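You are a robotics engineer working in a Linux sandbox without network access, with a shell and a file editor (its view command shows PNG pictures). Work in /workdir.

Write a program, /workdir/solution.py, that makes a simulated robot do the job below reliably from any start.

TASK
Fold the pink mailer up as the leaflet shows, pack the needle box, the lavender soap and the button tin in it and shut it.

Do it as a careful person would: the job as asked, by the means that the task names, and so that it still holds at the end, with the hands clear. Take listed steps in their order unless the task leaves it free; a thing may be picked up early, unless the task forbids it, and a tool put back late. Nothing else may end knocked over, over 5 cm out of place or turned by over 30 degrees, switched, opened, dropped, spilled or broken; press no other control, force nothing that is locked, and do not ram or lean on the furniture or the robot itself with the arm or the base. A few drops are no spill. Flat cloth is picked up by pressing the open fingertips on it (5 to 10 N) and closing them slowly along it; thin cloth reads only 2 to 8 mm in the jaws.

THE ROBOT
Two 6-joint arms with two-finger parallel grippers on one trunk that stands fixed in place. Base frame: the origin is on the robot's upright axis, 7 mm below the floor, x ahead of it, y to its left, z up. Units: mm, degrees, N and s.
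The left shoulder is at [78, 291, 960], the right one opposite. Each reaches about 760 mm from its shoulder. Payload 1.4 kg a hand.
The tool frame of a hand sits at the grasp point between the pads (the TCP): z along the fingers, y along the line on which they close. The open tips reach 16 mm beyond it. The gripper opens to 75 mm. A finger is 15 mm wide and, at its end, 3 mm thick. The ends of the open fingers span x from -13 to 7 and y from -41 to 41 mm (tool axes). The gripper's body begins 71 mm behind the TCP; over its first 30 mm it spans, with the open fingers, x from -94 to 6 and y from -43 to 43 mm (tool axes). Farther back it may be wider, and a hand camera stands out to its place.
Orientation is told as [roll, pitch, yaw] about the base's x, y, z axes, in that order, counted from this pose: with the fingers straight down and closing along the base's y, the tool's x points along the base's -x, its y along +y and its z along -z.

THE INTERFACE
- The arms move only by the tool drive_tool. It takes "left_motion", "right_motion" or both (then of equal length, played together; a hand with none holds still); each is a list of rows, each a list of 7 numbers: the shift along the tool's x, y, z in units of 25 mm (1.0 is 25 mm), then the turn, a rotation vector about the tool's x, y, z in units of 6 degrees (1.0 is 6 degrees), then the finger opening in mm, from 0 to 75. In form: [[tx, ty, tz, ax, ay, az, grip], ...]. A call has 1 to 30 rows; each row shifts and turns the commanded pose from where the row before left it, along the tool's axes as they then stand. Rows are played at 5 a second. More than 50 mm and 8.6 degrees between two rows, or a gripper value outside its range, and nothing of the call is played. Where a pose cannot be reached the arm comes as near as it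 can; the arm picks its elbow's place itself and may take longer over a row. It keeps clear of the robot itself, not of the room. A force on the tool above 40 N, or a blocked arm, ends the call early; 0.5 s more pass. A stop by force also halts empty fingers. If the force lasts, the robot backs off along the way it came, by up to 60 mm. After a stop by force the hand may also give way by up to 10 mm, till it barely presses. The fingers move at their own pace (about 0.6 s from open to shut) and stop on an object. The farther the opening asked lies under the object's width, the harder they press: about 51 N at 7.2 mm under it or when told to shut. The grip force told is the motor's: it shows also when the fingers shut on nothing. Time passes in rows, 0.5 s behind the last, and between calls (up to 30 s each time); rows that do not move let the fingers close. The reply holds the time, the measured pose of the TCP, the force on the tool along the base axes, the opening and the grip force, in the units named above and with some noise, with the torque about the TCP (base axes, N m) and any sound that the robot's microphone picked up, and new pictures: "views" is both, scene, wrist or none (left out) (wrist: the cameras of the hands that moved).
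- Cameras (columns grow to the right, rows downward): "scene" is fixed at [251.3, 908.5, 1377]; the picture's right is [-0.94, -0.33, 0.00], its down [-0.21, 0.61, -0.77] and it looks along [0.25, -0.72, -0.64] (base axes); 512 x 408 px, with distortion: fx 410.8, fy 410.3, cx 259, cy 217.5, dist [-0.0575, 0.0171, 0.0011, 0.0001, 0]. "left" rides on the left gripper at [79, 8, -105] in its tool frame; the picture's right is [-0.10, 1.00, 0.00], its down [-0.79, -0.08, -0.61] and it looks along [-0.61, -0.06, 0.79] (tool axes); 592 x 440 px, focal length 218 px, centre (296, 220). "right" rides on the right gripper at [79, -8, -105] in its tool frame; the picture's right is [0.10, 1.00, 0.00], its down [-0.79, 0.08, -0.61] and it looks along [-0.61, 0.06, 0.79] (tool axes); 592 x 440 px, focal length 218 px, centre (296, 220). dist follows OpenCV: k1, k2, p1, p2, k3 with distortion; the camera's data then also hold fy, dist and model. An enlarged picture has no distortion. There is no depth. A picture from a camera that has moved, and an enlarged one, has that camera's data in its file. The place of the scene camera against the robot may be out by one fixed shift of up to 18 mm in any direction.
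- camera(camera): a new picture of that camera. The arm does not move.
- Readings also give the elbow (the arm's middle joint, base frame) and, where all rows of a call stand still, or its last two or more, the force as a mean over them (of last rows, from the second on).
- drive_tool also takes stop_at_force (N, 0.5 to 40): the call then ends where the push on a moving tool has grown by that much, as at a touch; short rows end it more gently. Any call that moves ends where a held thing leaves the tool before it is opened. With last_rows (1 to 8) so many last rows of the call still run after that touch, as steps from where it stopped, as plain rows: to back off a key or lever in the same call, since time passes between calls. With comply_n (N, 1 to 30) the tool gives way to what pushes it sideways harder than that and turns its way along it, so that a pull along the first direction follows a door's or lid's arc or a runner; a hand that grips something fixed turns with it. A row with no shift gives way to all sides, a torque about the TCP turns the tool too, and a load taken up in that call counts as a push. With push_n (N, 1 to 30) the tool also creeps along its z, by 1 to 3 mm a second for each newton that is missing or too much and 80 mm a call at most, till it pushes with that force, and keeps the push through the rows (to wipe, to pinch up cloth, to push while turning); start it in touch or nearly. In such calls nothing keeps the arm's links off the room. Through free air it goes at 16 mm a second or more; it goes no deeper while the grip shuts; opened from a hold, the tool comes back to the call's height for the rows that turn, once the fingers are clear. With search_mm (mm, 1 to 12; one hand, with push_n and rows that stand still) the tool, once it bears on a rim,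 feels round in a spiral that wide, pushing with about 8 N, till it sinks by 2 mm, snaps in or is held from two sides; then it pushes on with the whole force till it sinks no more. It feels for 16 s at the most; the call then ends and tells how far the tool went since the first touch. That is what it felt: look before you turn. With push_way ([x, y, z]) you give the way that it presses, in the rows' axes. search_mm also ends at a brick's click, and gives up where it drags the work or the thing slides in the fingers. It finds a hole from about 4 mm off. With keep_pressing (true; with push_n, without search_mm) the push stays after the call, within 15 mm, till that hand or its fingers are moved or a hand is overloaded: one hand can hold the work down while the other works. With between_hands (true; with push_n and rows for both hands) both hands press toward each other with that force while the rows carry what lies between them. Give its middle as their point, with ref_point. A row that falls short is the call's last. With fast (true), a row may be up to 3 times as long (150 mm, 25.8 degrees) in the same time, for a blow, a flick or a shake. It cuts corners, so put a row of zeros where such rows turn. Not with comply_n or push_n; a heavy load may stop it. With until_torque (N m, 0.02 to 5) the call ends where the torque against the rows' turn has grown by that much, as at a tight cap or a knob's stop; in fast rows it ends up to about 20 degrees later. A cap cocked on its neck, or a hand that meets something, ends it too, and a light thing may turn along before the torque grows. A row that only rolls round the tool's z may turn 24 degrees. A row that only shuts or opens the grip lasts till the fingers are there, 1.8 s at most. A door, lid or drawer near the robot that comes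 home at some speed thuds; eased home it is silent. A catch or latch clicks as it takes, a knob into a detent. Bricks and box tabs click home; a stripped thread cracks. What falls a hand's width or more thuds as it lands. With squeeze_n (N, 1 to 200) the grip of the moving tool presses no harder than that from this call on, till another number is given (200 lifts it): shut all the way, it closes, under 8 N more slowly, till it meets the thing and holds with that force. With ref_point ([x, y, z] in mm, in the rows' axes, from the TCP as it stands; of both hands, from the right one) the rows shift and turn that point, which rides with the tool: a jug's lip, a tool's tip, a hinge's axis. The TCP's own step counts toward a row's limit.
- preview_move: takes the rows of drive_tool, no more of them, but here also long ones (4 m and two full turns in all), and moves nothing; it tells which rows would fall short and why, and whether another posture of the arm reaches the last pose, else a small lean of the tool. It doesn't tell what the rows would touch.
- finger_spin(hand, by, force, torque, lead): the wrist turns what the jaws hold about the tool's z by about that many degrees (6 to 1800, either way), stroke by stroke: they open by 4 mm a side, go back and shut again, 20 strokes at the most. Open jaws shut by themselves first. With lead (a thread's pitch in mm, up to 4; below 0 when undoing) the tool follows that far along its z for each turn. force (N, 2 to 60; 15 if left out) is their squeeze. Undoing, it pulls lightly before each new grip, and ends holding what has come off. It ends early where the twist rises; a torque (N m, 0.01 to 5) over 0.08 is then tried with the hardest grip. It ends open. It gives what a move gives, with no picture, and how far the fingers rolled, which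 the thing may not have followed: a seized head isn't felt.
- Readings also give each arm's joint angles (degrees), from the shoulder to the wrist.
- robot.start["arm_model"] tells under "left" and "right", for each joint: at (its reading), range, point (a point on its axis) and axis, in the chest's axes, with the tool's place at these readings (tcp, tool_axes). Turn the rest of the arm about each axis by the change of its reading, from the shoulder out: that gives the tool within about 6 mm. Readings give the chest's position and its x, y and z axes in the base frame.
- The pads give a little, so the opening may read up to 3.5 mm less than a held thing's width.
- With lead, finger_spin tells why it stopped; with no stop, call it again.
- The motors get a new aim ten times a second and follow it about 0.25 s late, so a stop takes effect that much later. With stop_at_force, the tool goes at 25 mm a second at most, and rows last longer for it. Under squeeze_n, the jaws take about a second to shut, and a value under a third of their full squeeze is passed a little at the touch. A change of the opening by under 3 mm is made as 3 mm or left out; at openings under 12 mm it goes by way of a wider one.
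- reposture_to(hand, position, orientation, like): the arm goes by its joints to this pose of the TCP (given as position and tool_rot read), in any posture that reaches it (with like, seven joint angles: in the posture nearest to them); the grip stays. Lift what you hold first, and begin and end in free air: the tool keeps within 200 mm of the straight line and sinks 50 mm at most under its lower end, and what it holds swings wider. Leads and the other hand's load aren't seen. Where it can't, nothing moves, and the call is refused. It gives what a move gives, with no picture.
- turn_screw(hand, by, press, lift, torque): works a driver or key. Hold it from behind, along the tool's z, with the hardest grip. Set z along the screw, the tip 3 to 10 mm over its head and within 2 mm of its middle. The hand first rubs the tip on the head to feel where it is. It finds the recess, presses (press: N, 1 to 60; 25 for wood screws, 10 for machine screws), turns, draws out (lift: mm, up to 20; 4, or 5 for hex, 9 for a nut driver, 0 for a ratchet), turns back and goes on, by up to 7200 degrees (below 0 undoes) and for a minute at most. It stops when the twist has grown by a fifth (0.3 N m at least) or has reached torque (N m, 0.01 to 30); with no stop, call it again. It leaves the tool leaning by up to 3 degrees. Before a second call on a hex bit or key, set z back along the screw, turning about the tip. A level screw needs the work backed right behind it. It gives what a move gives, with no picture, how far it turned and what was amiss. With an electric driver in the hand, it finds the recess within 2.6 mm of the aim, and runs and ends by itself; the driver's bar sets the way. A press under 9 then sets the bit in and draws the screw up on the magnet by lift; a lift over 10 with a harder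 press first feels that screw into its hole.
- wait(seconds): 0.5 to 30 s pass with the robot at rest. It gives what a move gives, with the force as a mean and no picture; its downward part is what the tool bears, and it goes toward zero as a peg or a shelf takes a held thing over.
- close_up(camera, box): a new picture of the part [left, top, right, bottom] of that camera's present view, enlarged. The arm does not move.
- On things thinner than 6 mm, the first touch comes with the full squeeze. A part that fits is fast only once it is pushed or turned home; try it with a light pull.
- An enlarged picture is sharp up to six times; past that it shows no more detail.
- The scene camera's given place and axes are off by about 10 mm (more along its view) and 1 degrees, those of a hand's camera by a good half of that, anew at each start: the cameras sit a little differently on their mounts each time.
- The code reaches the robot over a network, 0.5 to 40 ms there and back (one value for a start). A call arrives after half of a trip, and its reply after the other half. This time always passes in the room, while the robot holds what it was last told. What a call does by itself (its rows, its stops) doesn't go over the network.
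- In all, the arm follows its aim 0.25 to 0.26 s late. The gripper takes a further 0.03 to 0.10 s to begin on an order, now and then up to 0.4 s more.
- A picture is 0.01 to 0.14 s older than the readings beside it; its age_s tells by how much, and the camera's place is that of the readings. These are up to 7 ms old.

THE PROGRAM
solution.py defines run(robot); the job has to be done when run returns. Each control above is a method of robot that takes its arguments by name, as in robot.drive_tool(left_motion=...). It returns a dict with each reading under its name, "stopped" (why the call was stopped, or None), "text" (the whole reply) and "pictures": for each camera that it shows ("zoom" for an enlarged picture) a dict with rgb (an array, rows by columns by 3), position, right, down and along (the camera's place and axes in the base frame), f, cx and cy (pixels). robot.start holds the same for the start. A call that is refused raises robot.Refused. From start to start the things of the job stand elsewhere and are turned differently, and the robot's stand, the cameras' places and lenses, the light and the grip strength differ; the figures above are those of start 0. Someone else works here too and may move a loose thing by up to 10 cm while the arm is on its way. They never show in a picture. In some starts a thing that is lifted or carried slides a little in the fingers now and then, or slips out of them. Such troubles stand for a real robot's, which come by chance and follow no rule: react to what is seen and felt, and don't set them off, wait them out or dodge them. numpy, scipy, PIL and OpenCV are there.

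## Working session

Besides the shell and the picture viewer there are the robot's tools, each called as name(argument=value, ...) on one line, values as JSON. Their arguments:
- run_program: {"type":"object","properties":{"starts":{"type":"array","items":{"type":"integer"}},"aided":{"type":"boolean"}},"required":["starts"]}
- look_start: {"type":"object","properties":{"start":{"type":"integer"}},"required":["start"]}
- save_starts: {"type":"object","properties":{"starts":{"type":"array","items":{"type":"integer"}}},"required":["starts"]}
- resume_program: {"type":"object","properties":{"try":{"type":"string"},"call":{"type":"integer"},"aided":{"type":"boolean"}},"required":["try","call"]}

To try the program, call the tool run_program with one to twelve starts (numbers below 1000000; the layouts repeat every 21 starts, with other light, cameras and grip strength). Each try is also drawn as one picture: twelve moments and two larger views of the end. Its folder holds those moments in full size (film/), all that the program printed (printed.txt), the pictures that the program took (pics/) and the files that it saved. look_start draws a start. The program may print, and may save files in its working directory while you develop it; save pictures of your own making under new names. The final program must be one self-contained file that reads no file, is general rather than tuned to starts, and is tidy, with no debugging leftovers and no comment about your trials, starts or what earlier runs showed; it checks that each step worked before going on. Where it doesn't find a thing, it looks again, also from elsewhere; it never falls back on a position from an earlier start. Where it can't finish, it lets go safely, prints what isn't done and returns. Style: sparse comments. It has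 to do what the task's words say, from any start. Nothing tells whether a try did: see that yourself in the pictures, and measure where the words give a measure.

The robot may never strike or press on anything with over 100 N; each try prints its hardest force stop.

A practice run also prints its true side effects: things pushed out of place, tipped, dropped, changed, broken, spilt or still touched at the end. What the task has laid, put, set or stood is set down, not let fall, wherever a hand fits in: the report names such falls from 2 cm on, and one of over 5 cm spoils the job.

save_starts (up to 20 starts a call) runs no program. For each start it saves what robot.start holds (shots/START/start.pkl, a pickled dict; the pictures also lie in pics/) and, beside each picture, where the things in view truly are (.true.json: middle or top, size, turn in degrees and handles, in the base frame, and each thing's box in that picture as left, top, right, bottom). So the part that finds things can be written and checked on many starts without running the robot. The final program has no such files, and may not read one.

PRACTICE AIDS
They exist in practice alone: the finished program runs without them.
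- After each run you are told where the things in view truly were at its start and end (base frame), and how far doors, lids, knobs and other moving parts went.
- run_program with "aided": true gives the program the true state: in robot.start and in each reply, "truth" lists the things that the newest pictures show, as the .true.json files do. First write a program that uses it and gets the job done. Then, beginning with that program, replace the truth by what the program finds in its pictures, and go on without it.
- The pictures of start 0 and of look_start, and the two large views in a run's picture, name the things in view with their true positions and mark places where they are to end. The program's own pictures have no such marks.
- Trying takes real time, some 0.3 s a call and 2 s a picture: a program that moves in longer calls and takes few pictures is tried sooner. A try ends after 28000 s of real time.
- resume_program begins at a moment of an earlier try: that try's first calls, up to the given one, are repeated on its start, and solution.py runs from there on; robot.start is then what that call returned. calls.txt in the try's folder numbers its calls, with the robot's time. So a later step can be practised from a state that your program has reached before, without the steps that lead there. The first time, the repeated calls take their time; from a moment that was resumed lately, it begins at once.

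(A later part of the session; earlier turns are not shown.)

run_program(starts=[0,2,4,14], aided=true)

```text
start 0: the program ran to its end; ended at 97 s after 42 calls; force stops 0; side effects: none; picture: runs/081_start0/film.png
truly, at the start (base frame, mm): pink mailer middle [424.0, 273.0, 748.0], turned -23.0 degrees; needle box middle [448.0, -164.0, 763.0], turned -107.0 degrees; pink mailer inside top [425.0, 276.0, 750.0], turned -23.0 degrees; lavender soap middle [536.0, -198.0, 763.0], turned -116.0 degrees; button tin middle [359.0, -130.0, 763.0], turned -111.0 degrees; pink mailer left front ear middle [278.0, 235.0, 748.0], turned to -0.0 degrees (shut 90.0, open 0.0); pink mailer front wall middle [388.0, 187.0, 748.0], turned to 0.0 degrees (shut 90.0, open 0.0); pink mailer left outer wall middle [299.0, 325.0, 748.0], turned to -0.0 degrees (shut 90.0, open 0.0); pink mailer left wall top middle [263.0, 341.0, 748.0], turned to 0.0 degrees (shut 90.0, open 0.0); pink mailer left inner wall middle [227.0, 356.0, 748.0], turned to 0.0 degrees (shut 90.0, open 0.0); pink mailer right front ear middle [499.0, 142.0, 748.0], turned to -0.0 degrees (shut 90.0, open 0.0); pink mailer left back ear middle [349.0, 404.0, 748.0], turned to 0.0 degrees (shut 90.0, open 0.0); pink mailer back wall middle [460.0, 359.0, 748.0], turned to -0.0 degrees (shut 90.0, open 0.0); pink mailer right outer wall middle [548.0, 220.0, 748.0], turned to -0.0 degrees (shut 90.0, open 0.0); pink mailer right wall top middle [585.0, 205.0, 748.0], turned to 0.0 degrees (shut 90.0, open 0.0); narrow cream board middle [448.0, -164.0, 751.0], turned -111.0 degrees
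truly, at the end (base frame, mm): pink mailer middle [424.0, 273.0, 748.0], turned -23.0 degrees; needle box middle [448.0, -164.0, 763.0], turned -107.0 degrees; pink mailer inside top [425.0, 276.0, 750.0], turned -23.0 degrees; lavender soap middle [536.0, -198.0, 763.0], turned -116.0 degrees; button tin middle [359.0, -130.0, 763.0], turned -111.0 degrees; pink mailer left back ear middle [349.0, 404.0, 748.0], turned to 0.0 degrees (shut 90.0, open 0.0); pink mailer left lid wing middle [390.0, 487.0, 748.0], turned to 0.0 degrees (shut 90.0, open 0.0); pink mailer left outer wall middle [299.0, 325.0, 748.0], turned to -0.0 degrees (shut 90.0, open 0.0); pink mailer left wall top middle [263.0, 341.0, 748.0], turned to 0.0 degrees (shut 90.0, open 0.0); pink mailer left inner wall middle [227.0, 356.0, 748.0], turned to 0.0 degrees (shut 90.0, open 0.0); pink mailer back wall middle [460.0, 359.0, 748.0], turned to -0.0 degrees (shut 90.0, open 0.0); pink mailer lid middle [495.0, 443.0, 748.0], turned to -0.0 degrees (shut 90.0, open 0.0); pink mailer left front ear middle [278.0, 235.0, 748.0], turned to -0.0 degrees (shut 90.0, open 0.0); pink mailer tuck flap middle [529.0, 524.0, 748.0], turned to -0.0 degrees (shut 90.0, open 0.0); pink mailer front wall middle [388.0, 187.0, 748.0], turned to 0.0 degrees (shut 90.0, open 0.0); pink mailer right back ear middle [570.0, 311.0, 748.0], turned to 0.0 degrees (shut 90.0, open 0.0)
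truly, parts that move: pink mailer left front ear turns from 90 (shut) to 0 (open) degrees: -0 at the start, -0 to -0 on the way, -0 at the end; pink mailer front wall turns from 90 (shut) to 0 (open) degrees: 0 at the start, 0 to 0 on the way, 0 at the end; pink mailer left outer wall turns from 90 (shut) to 0 (open) degrees: -0 at the start, -0 to -0 on the way, -0 at the end; pink mailer left wall top turns from 90 (shut) to 0 (open) degrees: 0 at the start, 0 to 0 on the way, 0 at the end; pink mailer left inner wall turns from 90 (shut) to 0 (open) degrees: 0 at the start, 0 to 0 on the way, 0 at the end; pink mailer right front ear turns from 90 (shut) to 0 (open) degrees: -0 at the start, -0 to -0 on the way, -0 at the end; pink mailer left back ear turns from 90 (shut) to 0 (open) degrees: 0 at the start, 0 to 0 on the way, 0 at the end; pink mailer back wall turns from 90 (shut) to 0 (open) degrees: -0 at the start, -0 to -0 on the way, -0 at the end
(np.float64(0.6366129580101022), 0.7976151043391851)
bias [-4.7  7.   0.4] 0.6 [419.3 280.  748.4] y-22.4 
== state cal call 42
real 79 [array([ 1.1, -0.4,  0.3,  0.9, -0.4, -1.2]), array([-0. , -0.4,  0.4,  0.2,  1.8,  1.6])]

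start 2: the program ran to its end; ended at 73 s after 31 calls; force stops 0; side effects: none; picture: runs/081_start2/film.png
truly, at the start (base frame, mm): pink mailer middle [360.0, 378.0, 735.0], turned -66.0 degrees; needle box middle [606.0, 18.0, 750.0], turned -10.0 degrees; pink mailer inside top [364.0, 379.0, 737.0], turned -66.0 degrees; lavender soap middle [628.0, 111.0, 750.0], turned -19.0 degrees; button tin middle [583.0, -74.0, 750.0], turned -14.0 degrees; pink mailer front wall middle [276.0, 340.0, 735.0], turned to 0.0 degrees (shut 90.0, open 0.0); pink mailer back wall middle [445.0, 416.0, 735.0], turned to -0.0 degrees (shut 90.0, open 0.0); pink mailer right outer wall middle [416.0, 255.0, 735.0], turned to -0.0 degrees (shut 90.0, open 0.0); pink mailer left outer wall middle [304.0, 501.0, 735.0], turned to -0.0 degrees (shut 90.0, open 0.0); pink mailer right front ear middle [326.0, 231.0, 735.0], turned to -0.0 degrees (shut 90.0, open 0.0); pink mailer right back ear middle [493.0, 306.0, 735.0], turned to 0.0 degrees (shut 90.0, open 0.0); pink mailer left front ear middle [227.0, 450.0, 735.0], turned to -0.0 degrees (shut 90.0, open 0.0); pink mailer left back ear middle [394.0, 525.0, 735.0], turned to 0.0 degrees (shut 90.0, open 0.0); pink mailer right wall top middle [432.0, 219.0, 735.0], turned to 0.0 degrees (shut 90.0, open 0.0); pink mailer left wall top middle [288.0, 537.0, 735.0], turned to 0.0 degrees (shut 90.0, open 0.0); pink mailer lid middle [528.0, 454.0, 735.0], turned to -0.0 degrees (shut 90.0, open 0.0)
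truly, at the end (base frame, mm): pink mailer middle [360.0, 378.0, 735.0], turned -66.0 degrees; needle box middle [606.0, 18.0, 750.0], turned -10.0 degrees; pink mailer inside top [364.0, 379.0, 737.0], turned -66.0 degrees; lavender soap middle [628.0, 111.0, 750.0], turned -19.0 degrees; button tin middle [583.0, -74.0, 750.0], turned -14.0 degrees; pink mailer left outer wall middle [304.0, 501.0, 735.0], turned to -0.0 degrees (shut 90.0, open 0.0); pink mailer front wall middle [276.0, 340.0, 735.0], turned to 0.0 degrees (shut 90.0, open 0.0); pink mailer left front ear middle [227.0, 450.0, 735.0], turned to -0.0 degrees (shut 90.0, open 0.0); pink mailer left wall top middle [288.0, 537.0, 735.0], turned to 0.0 degrees (shut 90.0, open 0.0); pink mailer back wall middle [445.0, 416.0, 735.0], turned to -0.0 degrees (shut 90.0, open 0.0); pink mailer left back ear middle [394.0, 525.0, 735.0], turned to 0.0 degrees (shut 90.0, open 0.0); pink mailer left inner wall middle [272.0, 573.0, 735.0], turned to 0.0 degrees (shut 90.0, open 0.0); pink mailer right outer wall middle [416.0, 255.0, 735.0], turned to -0.0 degrees (shut 90.0, open 0.0); pink mailer right front ear middle [326.0, 231.0, 735.0], turned to -0.0 degrees (shut 90.0, open 0.0); pink mailer right back ear middle [493.0, 306.0, 735.0], turned to 0.0 degrees (shut 90.0, open 0.0); pink mailer left lid wing middle [481.0, 558.0, 735.0], turned to 0.0 degrees (shut 90.0, open 0.0)
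truly, parts that move: pink mailer front wall turns from 90 (shut) to 0 (open) degrees: 0 at the start, 0 to 0 on the way, 0 at the end; pink mailer back wall turns from 90 (shut) to 0 (open) degrees: -0 at the start, -0 to -0 on the way, -0 at the end; pink mailer right outer wall turns from 90 (shut) to 0 (open) degrees: -0 at the start, -0 to -0 on the way, -0 at the end; pink mailer left outer wall turns from 90 (shut) to 0 (open) degrees: -0 at the start, -0 to -0 on the way, -0 at the end; pink mailer right front ear turns from 90 (shut) to 0 (open) degrees: -0 at the start, -0 to -0 on the way, -0 at the end; pink mailer right back ear turns from 90 (shut) to 0 (open) degrees: 0 at the start, 0 to 0 on the way, 0 at the end; pink mailer left front ear turns from 90 (shut) to 0 (open) degrees: -0 at the start, -0 to -0 on the way, -0 at the end; pink mailer left back ear turns from 90 (shut) to 0 (open) degrees: 0 at the start, 0 to 0 on the way, 0 at the end
(np.float64(0.534389110526174), 0.8442443416889754)
bias [-2.8  5.1  2.2] 1.2 [357.2 383.1 737.2] y-64.8 
== state cal call 31
real 60 [array([ 0.4, -0.4, -0.1,  0.7, -0.1,  4.7]), array([-0.1, -0.3, -0. , -0.5,  0.5, -0.2])]

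start 4: the program ran to its end; ended at 105 s after 42 calls; force stops 0; side effects: none; picture: runs/081_start4/film.png
truly, at the start (base frame, mm): pink mailer middle [402.0, 229.0, 751.0], turned -148.0 degrees; needle box middle [359.0, -264.0, 765.0], turned 16.0 degrees; pink mailer inside top [404.0, 225.0, 752.0], turned -148.0 degrees; lavender soap middle [338.0, -171.0, 766.0], turned 7.0 degrees; button tin middle [379.0, -357.0, 766.0], turned 12.0 degrees; pink mailer right back ear middle [347.0, 88.0, 751.0], turned to 0.0 degrees (shut 90.0, open 0.0); pink mailer right outer wall middle [287.0, 158.0, 751.0], turned to -0.0 degrees (shut 90.0, open 0.0); pink mailer right wall top middle [253.0, 137.0, 751.0], turned to 0.0 degrees (shut 90.0, open 0.0); pink mailer right inner wall middle [219.0, 117.0, 751.0], turned to 0.0 degrees (shut 90.0, open 0.0); pink mailer right lid wing middle [401.0, 12.0, 751.0], turned to 0.0 degrees (shut 90.0, open 0.0); pink mailer back wall middle [450.0, 149.0, 751.0], turned to -0.0 degrees (shut 90.0, open 0.0); pink mailer right front ear middle [251.0, 244.0, 751.0], turned to -0.0 degrees (shut 90.0, open 0.0); narrow cream board middle [359.0, -264.0, 753.0], turned 12.0 degrees; pink mailer lid middle [498.0, 72.0, 751.0], turned to -0.0 degrees (shut 90.0, open 0.0); pink mailer front wall middle [353.0, 308.0, 751.0], turned to 0.0 degrees (shut 90.0, open 0.0); pink mailer tuck flap middle [544.0, -3.0, 751.0], turned to -0.0 degrees (shut 90.0, open 0.0)
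truly, at the end (base frame, mm): pink mailer middle [402.0, 229.0, 751.0], turned -148.0 degrees; needle box middle [359.0, -264.0, 765.0], turned 16.0 degrees; pink mailer inside top [404.0, 225.0, 752.0], turned -148.0 degrees; lavender soap middle [338.0, -171.0, 766.0], turned 7.0 degrees; button tin middle [379.0, -357.0, 766.0], turned 12.0 degrees; pink mailer front wall middle [353.0, 308.0, 751.0], turned to 0.0 degrees (shut 90.0, open 0.0); pink mailer left front ear middle [456.0, 370.0, 751.0], turned to -0.0 degrees (shut 90.0, open 0.0); narrow cream board middle [359.0, -264.0, 753.0], turned 12.0 degrees; pink mailer right front ear middle [251.0, 244.0, 751.0], turned to -0.0 degrees (shut 90.0, open 0.0); pink mailer left outer wall middle [517.0, 299.0, 751.0], turned to -0.0 degrees (shut 90.0, open 0.0); pink mailer left wall top middle [551.0, 320.0, 751.0], turned to 0.0 degrees (shut 90.0, open 0.0); pink mailer right outer wall middle [287.0, 158.0, 751.0], turned to -0.0 degrees (shut 90.0, open 0.0); pink mailer left inner wall middle [584.0, 341.0, 751.0], turned to 0.0 degrees (shut 90.0, open 0.0); pink mailer right wall top middle [253.0, 137.0, 751.0], turned to 0.0 degrees (shut 90.0, open 0.0); pink mailer back wall middle [450.0, 149.0, 751.0], turned to -0.0 degrees (shut 90.0, open 0.0); pink mailer left back ear middle [552.0, 214.0, 751.0], turned to 0.0 degrees (shut 90.0, open 0.0)
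truly, parts that move: pink mailer right back ear turns from 90 (shut) to 0 (open) degrees: 0 at the start, 0 to 0 on the way, 0 at the end; pink mailer right outer wall turns from 90 (shut) to 0 (open) degrees: -0 at the start, -0 to -0 on the way, -0 at the end; pink mailer right wall top turns from 90 (shut) to 0 (open) degrees: 0 at the start, 0 to 0 on the way, 0 at the end; pink mailer right inner wall turns from 90 (shut) to 0 (open) degrees: 0 at the start, 0 to 0 on the way, 0 at the end; pink mailer right lid wing turns from 90 (shut) to 0 (open) degrees: 0 at the start, 0 to 0 on the way, 0 at the end; pink mailer back wall turns from 90 (shut) to 0 (open) degrees: -0 at the start, -0 to -0 on the way, -0 at the end; pink mailer right front ear turns from 90 (shut) to 0 (open) degrees: -0 at the start, -0 to -0 on the way, -0 at the end; pink mailer lid turns from 90 (shut) to 0 (open) degrees: -0 at the start, -0 to -0 on the way, -0 at the end
(np.float64(0.6256764092188793), 0.7528184418643783)
bias [-0.1  2.1  0.9] 0.1 [401.9 231.1 751.9] y-147.9 
== state cal call 42
real 85 [array([ 1. , -0.4,  0. ,  0. , -1.4, -0.7]), array([ 0.5, -0.1,  0. , -0.9, -1.1, -0.5])]

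start 14: the program ran to its end; ended at 95 s after 42 calls; force stops 0; side effects: none; picture: runs/081_start14/film.png
truly, at the start (base frame, mm): pink mailer middle [331.0, 326.0, 745.0], turned -72.0 degrees; needle box middle [515.0, -26.0, 760.0], turned -94.0 degrees; pink mailer inside top [334.0, 328.0, 747.0], turned -72.0 degrees; lavender soap middle [609.0, -39.0, 760.0], turned -103.0 degrees; button tin middle [421.0, -12.0, 760.0], turned -98.0 degrees; pink mailer front wall middle [243.0, 297.0, 745.0], turned to 0.0 degrees (shut 90.0, open 0.0); pink mailer right front ear middle [281.0, 184.0, 745.0], turned to -0.0 degrees (shut 90.0, open 0.0); pink mailer right outer wall middle [373.0, 198.0, 745.0], turned to -0.0 degrees (shut 90.0, open 0.0); pink mailer right wall top middle [385.0, 160.0, 745.0], turned to 0.0 degrees (shut 90.0, open 0.0); pink mailer back wall middle [419.0, 355.0, 745.0], turned to -0.0 degrees (shut 90.0, open 0.0); pink mailer left front ear middle [206.0, 412.0, 745.0], turned to -0.0 degrees (shut 90.0, open 0.0); pink mailer right back ear middle [455.0, 241.0, 745.0], turned to 0.0 degrees (shut 90.0, open 0.0); pink mailer left outer wall middle [289.0, 455.0, 745.0], turned to -0.0 degrees (shut 90.0, open 0.0); pink mailer right inner wall middle [397.0, 123.0, 745.0], turned to 0.0 degrees (shut 90.0, open 0.0); pink mailer left back ear middle [380.0, 469.0, 745.0], turned to 0.0 degrees (shut 90.0, open 0.0); pink mailer left wall top middle [276.0, 492.0, 745.0], turned to 0.0 degrees (shut 90.0, open 0.0)
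truly, at the end (base frame, mm): pink mailer middle [331.0, 326.0, 745.0], turned -72.0 degrees; needle box middle [515.0, -26.0, 760.0], turned -94.0 degrees; pink mailer inside top [334.0, 328.0, 747.0], turned -72.0 degrees; lavender soap middle [609.0, -39.0, 760.0], turned -103.0 degrees; button tin middle [421.0, -12.0, 760.0], turned -98.0 degrees; pink mailer left outer wall middle [289.0, 455.0, 745.0], turned to -0.0 degrees (shut 90.0, open 0.0); pink mailer left back ear middle [380.0, 469.0, 745.0], turned to 0.0 degrees (shut 90.0, open 0.0); pink mailer left wall top middle [276.0, 492.0, 745.0], turned to 0.0 degrees (shut 90.0, open 0.0); pink mailer back wall middle [419.0, 355.0, 745.0], turned to -0.0 degrees (shut 90.0, open 0.0); pink mailer left front ear middle [206.0, 412.0, 745.0], turned to -0.0 degrees (shut 90.0, open 0.0); pink mailer left inner wall middle [264.0, 530.0, 745.0], turned to 0.0 degrees (shut 90.0, open 0.0); pink mailer front wall middle [243.0, 297.0, 745.0], turned to 0.0 degrees (shut 90.0, open 0.0); pink mailer left lid wing middle [470.0, 492.0, 745.0], turned to 0.0 degrees (shut 90.0, open 0.0); pink mailer lid middle [506.0, 384.0, 745.0], turned to -0.0 degrees (shut 90.0, open 0.0); pink mailer right back ear middle [455.0, 241.0, 745.0], turned to 0.0 degrees (shut 90.0, open 0.0); pink mailer right outer wall middle [373.0, 198.0, 745.0], turned to -0.0 degrees (shut 90.0, open 0.0)
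truly, parts that move: pink mailer front wall turns from 90 (shut) to 0 (open) degrees: 0 at the start, 0 to 0 on the way, 0 at the end; pink mailer right front ear turns from 90 (shut) to 0 (open) degrees: -0 at the start, -0 to -0 on the way, -0 at the end; pink mailer right outer wall turns from 90 (shut) to 0 (open) degrees: -0 at the start, -0 to -0 on the way, -0 at the end; pink mailer right wall top turns from 90 (shut) to 0 (open) degrees: 0 at the start, 0 to 0 on the way, 0 at the end; pink mailer back wall turns from 90 (shut) to 0 (open) degrees: -0 at the start, -0 to -0 on the way, -0 at the end; pink mailer left front ear turns from 90 (shut) to 0 (open) degrees: -0 at the start, -0 to -0 on the way, -0 at the end; pink mailer right back ear turns from 90 (shut) to 0 (open) degrees: 0 at the start, 0 to 0 on the way, 0 at the end; pink mailer left outer wall turns from 90 (shut) to 0 (open) degrees: -0 at the start, -0 to -0 on the way, -0 at the end
(np.float64(0.6747749476944369), 0.8377585926046588)
bias [-18.2   6.7   0. ] 0.7 [312.8 332.7 745. ] y-71.3 
== state cal call 42
real 79 [array([ 1.3, -0. ,  0.3,  3.9, -0.4,  1.4]), array([ 0.6,  0.1,  0.9,  2.2,  0.5, -0.6])]
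```

```bash
cat /tmp/maps.log; ls /workdir/maps
```

```text
start_front.pkl
start_front.txt
start_lid.pkl
start_lid.txt
```

```bash
cd /workdir && cat /tmp/maps.log | tail -30 && ls maps/ && wc -l src/*.py && ps aux | grep python | head
```

```text
start_front.pkl
start_front.txt
start_lid.pkl
start_lid.txt
  139 src/10_base.py
  170 src/20_arm.py
  176 src/30_model.py
  241 src/40_vision.py
  210 src/45_plan.py
   57 src/50_survey.py
  194 src/55_strokes.py
  118 src/60_work.py
  199 src/70_job.py
 1504 total
agent     9388  0.0  0.0   4320  2684 ?        S    03:30   0:00 grep python
```

```bash
cd /workdir && cat src/10_base.py src/20_arm.py
```

```text
"""Fold the pink mailer, pack the three things in it and shut it.

Lengths are in mm, angles in degrees, forces in N. The mailer's own axes are u (along its
length), v (from the front wall to the lid) and w (up), counted from the middle of its floor.
"""
import contextlib
import itertools
import re

import cv2
import numpy as np
from scipy import ndimage
from scipy.spatial import distance
from scipy.spatial.transform import Rotation


class Trouble(Exception):
    """A step did not work."""


def vec(*values):
    return np.array(values, float)


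X, Y, Z = np.eye(3)
DOWN = np.diag([-1.0, 1.0, -1.0])


def cos(angle):
    return np.cos(np.radians(angle))


def sin(angle):
    return np.sin(np.radians(angle))


def unit(v):
    return v / max(np.linalg.norm(v), 1e-9)


def heading(angle):
    return vec(cos(angle), sin(angle), 0)


def bearing(v):
    return np.degrees(np.arctan2(v[1], v[0]))


def wrap(angle):
    return (angle + 180) % 360 - 180


def turn(vector):
    """The matrix of a rotation vector."""
    return cv2.Rodrigues(np.radians(np.asarray(vector, float)))[0]


def turn_of(matrix):
    return Rotation.from_matrix(matrix).as_rotvec(degrees=True)


def spin(axis, angles):
    """The matrices of turns about one axis."""
    x, y, z = axis
    twist, angles = np.array([[0, -z, y], [z, 0, -x], [-y, x, 0]]), np.radians(angles)[..., None, None]
    return np.eye(3) + np.sin(angles) * twist + (1 - np.cos(angles)) * (twist @ twist)


def angle_to(ways, way):
    return np.degrees(np.arccos(np.clip(ways @ unit(way), -1, 1)))


def attitude(fingers, camera_side):
    """Tool axes with the fingers along one way and the camera toward another."""
    z = unit(fingers)
    x = unit(camera_side - z * (camera_side @ z))
    return np.stack([x, np.cross(z, x), z], 1)


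# ---------------------------------------------------------------- kinematics

SHOULDER = {'left': vec(60, 300, 960), 'right': vec(60, -300, 960)}
UPPER_ARM, FOREARM, WRIST = 264.0, np.hypot(60, 245), 74.0
TIP = vec(-2, 0, 16)
WRIST_TO_TIP = vec(44, 0, 166.5) + TIP
JOINT_LOW = vec(-148, -88, 2, -88, -88, -118)
JOINT_HIGH = vec(148, 118, 175, 88, 88, 118)
LINK_WEIGHTS = vec(0, 31, 9, 4, 4.1, 0)


def chain(side, q):
    """The fingertips' place, the tool's axes and each joint's (point, axis), for one posture or many."""
    q = np.moveaxis(q, -1, 0)
    axes = spin(Z, q[0])
    point = SHOULDER[side] + 20 * axes[..., 0]
    joints = [(SHOULDER[side], Z)]
    for angle, link in zip(q[1:4], (UPPER_ARM * Z, vec(-60, 0, 245), WRIST * Z)):
        joints.append((point, axes[..., 1]))
        axes = axes @ spin(Y, angle)
        point = point + axes @ link
    joints.append((point, -axes[..., 0]))
    axes = axes @ spin(-X, q[4]) @ spin(Z, q[5])
    joints.append((point, axes[..., 2]))
    return point + axes @ WRIST_TO_TIP, axes, joints


def solve(side, tip, axes):
    """Joint angles for one pose or many, and the degrees left to the nearest limit (below 0: out of reach)."""
    x, y, z = np.moveaxis(tip - axes @ WRIST_TO_TIP - SHOULDER[side], -1, 0)
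    swing = np.arctan2(y, x)
    axes = spin(-Z, np.degrees(swing)) @ axes
    pitch = np.arctan2(axes[..., 0, 2], axes[..., 2, 2]) % (2 * np.pi)
    r, h = np.hypot(x, y) - 20 - WRIST * np.sin(pitch), z - WRIST * np.cos(pitch)
    stretch = (r * r + h * h - UPPER_ARM ** 2 - FOREARM ** 2) / (2 * UPPER_ARM * FOREARM)
    bend = np.arccos(np.clip(stretch, -1, 1))
    lift = np.arctan2(r, h) - np.arctan2(FOREARM * np.sin(bend), UPPER_ARM + FOREARM * np.cos(bend))
    elbow = bend + np.arctan2(60, 245)
    axes = spin(-Y, np.degrees(pitch)) @ axes
    sway, roll = np.arctan2(axes[..., 1, 2], axes[..., 2, 2]), np.arctan2(-axes[..., 0, 1], axes[..., 0, 0])
    q = np.degrees(np.stack([swing, lift, elbow, pitch - lift - elbow, sway, roll], -1))
    slack = np.degrees(bend) - 12 - 100 * np.maximum(stretch - 1, 0)
    return q, np.minimum(np.minimum(q - JOINT_LOW, JOINT_HIGH - q).min(-1), slack)


def torques(side, q, push, spot=0 * Z):
    """The joints' torques (N m) that press with the fingertips, or with a spot that lies some way from them."""
    tip, axes, joints = chain(side, q)
    tip = tip + axes @ spot
    return np.stack([(np.cross(tip - point, push) * axis).sum(-1) for point, axis in joints], -1) / 1000


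def own_weight(side, q):
    """The joints' torques (N m) that bear the arm."""
    _, axes, joints = chain(side, q)
    points, ways = np.array(joints).transpose(1, 0, 2)
    links = np.array([0 * Z, *np.diff(points[1:5], axis=0), 100 * axes[:, 2], 0 * Z]) * LINK_WEIGHTS[:, None]
    return (np.cross(np.cumsum(links[::-1], 0)[::-1], Z) * ways).sum(1) / 1000


# ---------------------------------------------------------------- arms

STIFFNESS = vec(80, 80, 80, 10, 10, 10)
TYPICAL_LAG, GEAR_LOSS = vec(0.37, 0.65, 0.6, 0.52, 0.7, 0.6), 0.16
TIP_MARKS = np.array([[3.0, -38.7, 14.5], [3.0, 38.7, 14.5]])


class Arm:
    """One arm. Its poses are true poses of the fingertips: joint offsets and friction are made up for."""

    def __init__(self, side, reply):
        self.side = side
        self.offsets = np.zeros(6)
        self.mount = np.zeros(6)
        self.lag, self.sag = TYPICAL_LAG.copy(), np.zeros(6)
        self.read(reply)
        self.grip, self.spot, self.load, self.unsure = self.width, 0 * Z, 0, False
        self.restart()

    def read(self, reply):
        axes = Rotation.from_euler('xyz', reply[self.side + '_tool_rot'], degrees=True).as_matrix() @ DOWN
        self.reading = np.array(reply[self.side + '_position'], float) + axes @ TIP, axes
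        self.q = solve(self.side, *self.reading)[0]
        self.felt = np.array(reply[self.side + '_contact_force'], float)
        self.width = float(reply[self.side + '_width'])

    def restart(self):
        self.command = self.reading
        self.aim = self.pose
        self.push, self.way, self.trim = np.zeros(3), np.zeros(6), np.zeros(6)

    @property
    def pose(self):
        return chain(self.side, self.q + self.offsets)[:2]

    @property
    def tip(self):
        return self.pose[0]

    def pressing(self, way):
        """How hard the fingertips press one way, from how far they stand off their aim."""
        levers = torques(self.side, self.q, way)
        return self.push @ way + (self.aim[0] - self.tip) @ way / max(1000 * levers @ (levers / STIFFNESS), 4)

    def joints_for(self, tip, axes):
        q, slack = solve(self.side, tip, axes)
        q = q - self.offsets
        return q, np.minimum(slack + 2, np.minimum(q - JOINT_LOW, JOINT_HIGH - q).min(-1))

    def slack(self, tip, axes):
        return self.joints_for(tip, axes)[1]

    def plan(self, path):
        """One state for each row along waypoints that may name at, axes, push, spot, grip, evenly, step and rows."""
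        (tip, axes), push, grip, way, trim = self.aim, self.push, self.grip, self.way, self.trim
        last, spot, states = self.joints_for(tip, axes)[0], self.spot, []
        for point in path:
            shift, swing = point.get('at', tip) - tip, turn_of(axes.T @ point.get('axes', axes))
            more, opening, spot = point.get('push', push) - push, point.get('grip', grip), point.get('spot', spot)
            count = int(np.ceil(max(point.get('rows', 1), np.linalg.norm(shift) / point.get('step', 25),
                                    np.linalg.norm(swing) / 7.5)))
            for grip in np.linspace(grip if 'evenly' in point else opening, opening, count + 1)[1:]:
                tip, axes, push = tip + shift / count, axes @ turn(swing / count), push + more / count
                q, slack = self.joints_for(tip, axes)
                way = np.clip(way + (q - last) / 0.12, -1, 1)
                trim, last = trim * np.exp(-abs(q - last) / 2), q
                loads = torques(self.side, q, push, spot), own_weight(self.side, q)
                press, weight = np.degrees(loads / STIFFNESS)
                target = q + (self.lag + GEAR_LOSS * abs(press + weight)) * way + self.sag + trim + press
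                if slack < 0:
                    raise Trouble(f'the {self.side} hand does not reach {tip.round()}')
                target = np.clip(target, np.maximum(JOINT_LOW + 0.7, [-180, -180, 20, -180, -180, -180]),
                                 JOINT_HIGH - 0.7)
                states.append(dict(command=chain(self.side, target)[:2], aim=(tip, axes),
                                   push=push, grip=grip, spot=spot, way=way, trim=trim))
        return states

    def nudge(self):
        """Lean on the joints that stuck short of the aim."""
        error = self.joints_for(*self.aim)[0] - self.q
        off = abs(error) > vec(0.08, 0.08, 0.1, 0.15, 0.2, 0.5)
        leaning = np.sign(error) * self.way > 0.9
        self.trim = np.where(off, np.where(leaning, np.clip(self.trim + 0.7 * error, -1, 1), 0), self.trim)
        self.way = np.where(off, np.sign(error), self.way)


def row_toward(start, end):
    """The longest allowed row from one commanded pose toward another, and the pose that it ends in."""
    tcp, axes = start[0] - start[1] @ TIP, start[1]
    shift, swing = end[0] - end[1] @ TIP - tcp, turn_of(axes.T @ end[1])
    count = int(max(np.linalg.norm(shift) / 49, np.linalg.norm(swing) / 8.4)) + 1
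    row = [*(axes.T @ shift / count / 25).tolist(), *(swing / count / 6).tolist()]
    axes = axes @ turn(swing / count)
    return row, end if count == 1 else (tcp + shift / count + axes @ TIP, axes)


class Rig:
    """The robot: both arms and the cameras."""

    def __init__(self, robot):
        self.robot = robot
        self.left, self.right = self.arms = Arm('left', robot.start), Arm('right', robot.start)
        self.scene_mount = np.zeros(6)
        self.reply, self.clicks = robot.start, 0

    def other(self, arm):
        return self.right if arm is self.left else self.left

    def take(self, reply):
        self.reply = reply
        self.clicks += str(reply.get('heard')).count('click')
        for arm in self.arms:
            arm.read(reply)

    def move(self, arm, *path, **options):
        self.move_together({arm: path}, **options)

    def move_together(self, paths, **options):
        plans = {arm: arm.plan(path) for arm, path in paths.items()}
        due, length = 0, max(len(plan) for plan in plans.values())
        while due < length:
            motion, numbers = {arm.side + '_motion': [] for arm in plans}, []
            while due < length and len(numbers) < 30:
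                states = [plan[min(due, len(plan) - 1)] for plan in plans.values()]
                for arm, state in zip(plans, states):
                    row, command = row_toward(arm.command, state['command'])
                    motion[arm.side + '_motion'].append(row + [float(state['grip'])])
                    vars(arm).update(state, command=command)
                numbers.append(due)
                due += all(arm.command is state['command'] for arm, state in zip(plans, states))
            self.take(self.robot.drive_tool(**motion, **options))
            stop = self.reply['stopped']
            hitch = stop or ''.join(self.reply[key] for key in self.reply if 'out of reach' in key)
            for arm in (self.arms if stop else plans if hitch else ()):
                arm.command, arm.unsure = arm.reading, True
                if 'left the tool' not in hitch:
                    arm.restart()
            if 'left the tool' in hitch:  # card slides in the fingers, too: whoever carries checks the grip
                due = numbers[min(int(re.search(r'row (\d+)|$', hitch)[1] or 30), len(numbers)) - 1]
                plans = {arm: plans.get(arm) or arm.plan([{}]) for arm in self.arms}
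            elif hitch:
                raise Trouble(hitch)

    def confirm(self, arm):
        """A stop changes the robot's commanded pose: set it to a known one again."""
        if arm.unsure:
            tip, axes = arm.command
            angles = Rotation.from_matrix(axes @ DOWN).as_euler('xyz', degrees=True)
            with contextlib.suppress(self.robot.Refused):
                self.take(self.robot.reposture_to(hand=arm.side, position=(tip - axes @ TIP).tolist(),
                                                  orientation=angles.tolist()))
                arm.unsure = False

    def settle(self, arm, within=1.2, tries=3):
        for _ in range(tries):
            if np.linalg.norm(arm.tip - arm.aim[0]) < within:
                return
            arm.nudge()
            self.move(arm, {})

    def view(self, arm=None, box=None):
        """A new picture from a hand's camera, or else from the scene camera."""
        name = arm.side if arm else 'scene'
        if box is None:
            picture = self.robot.camera(camera=name)['pictures'][name]
        else:
            picture = self.robot.close_up(camera=name, box=[int(edge) for edge in box])['pictures']['zoom']
        return View(picture, self, arm)
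```

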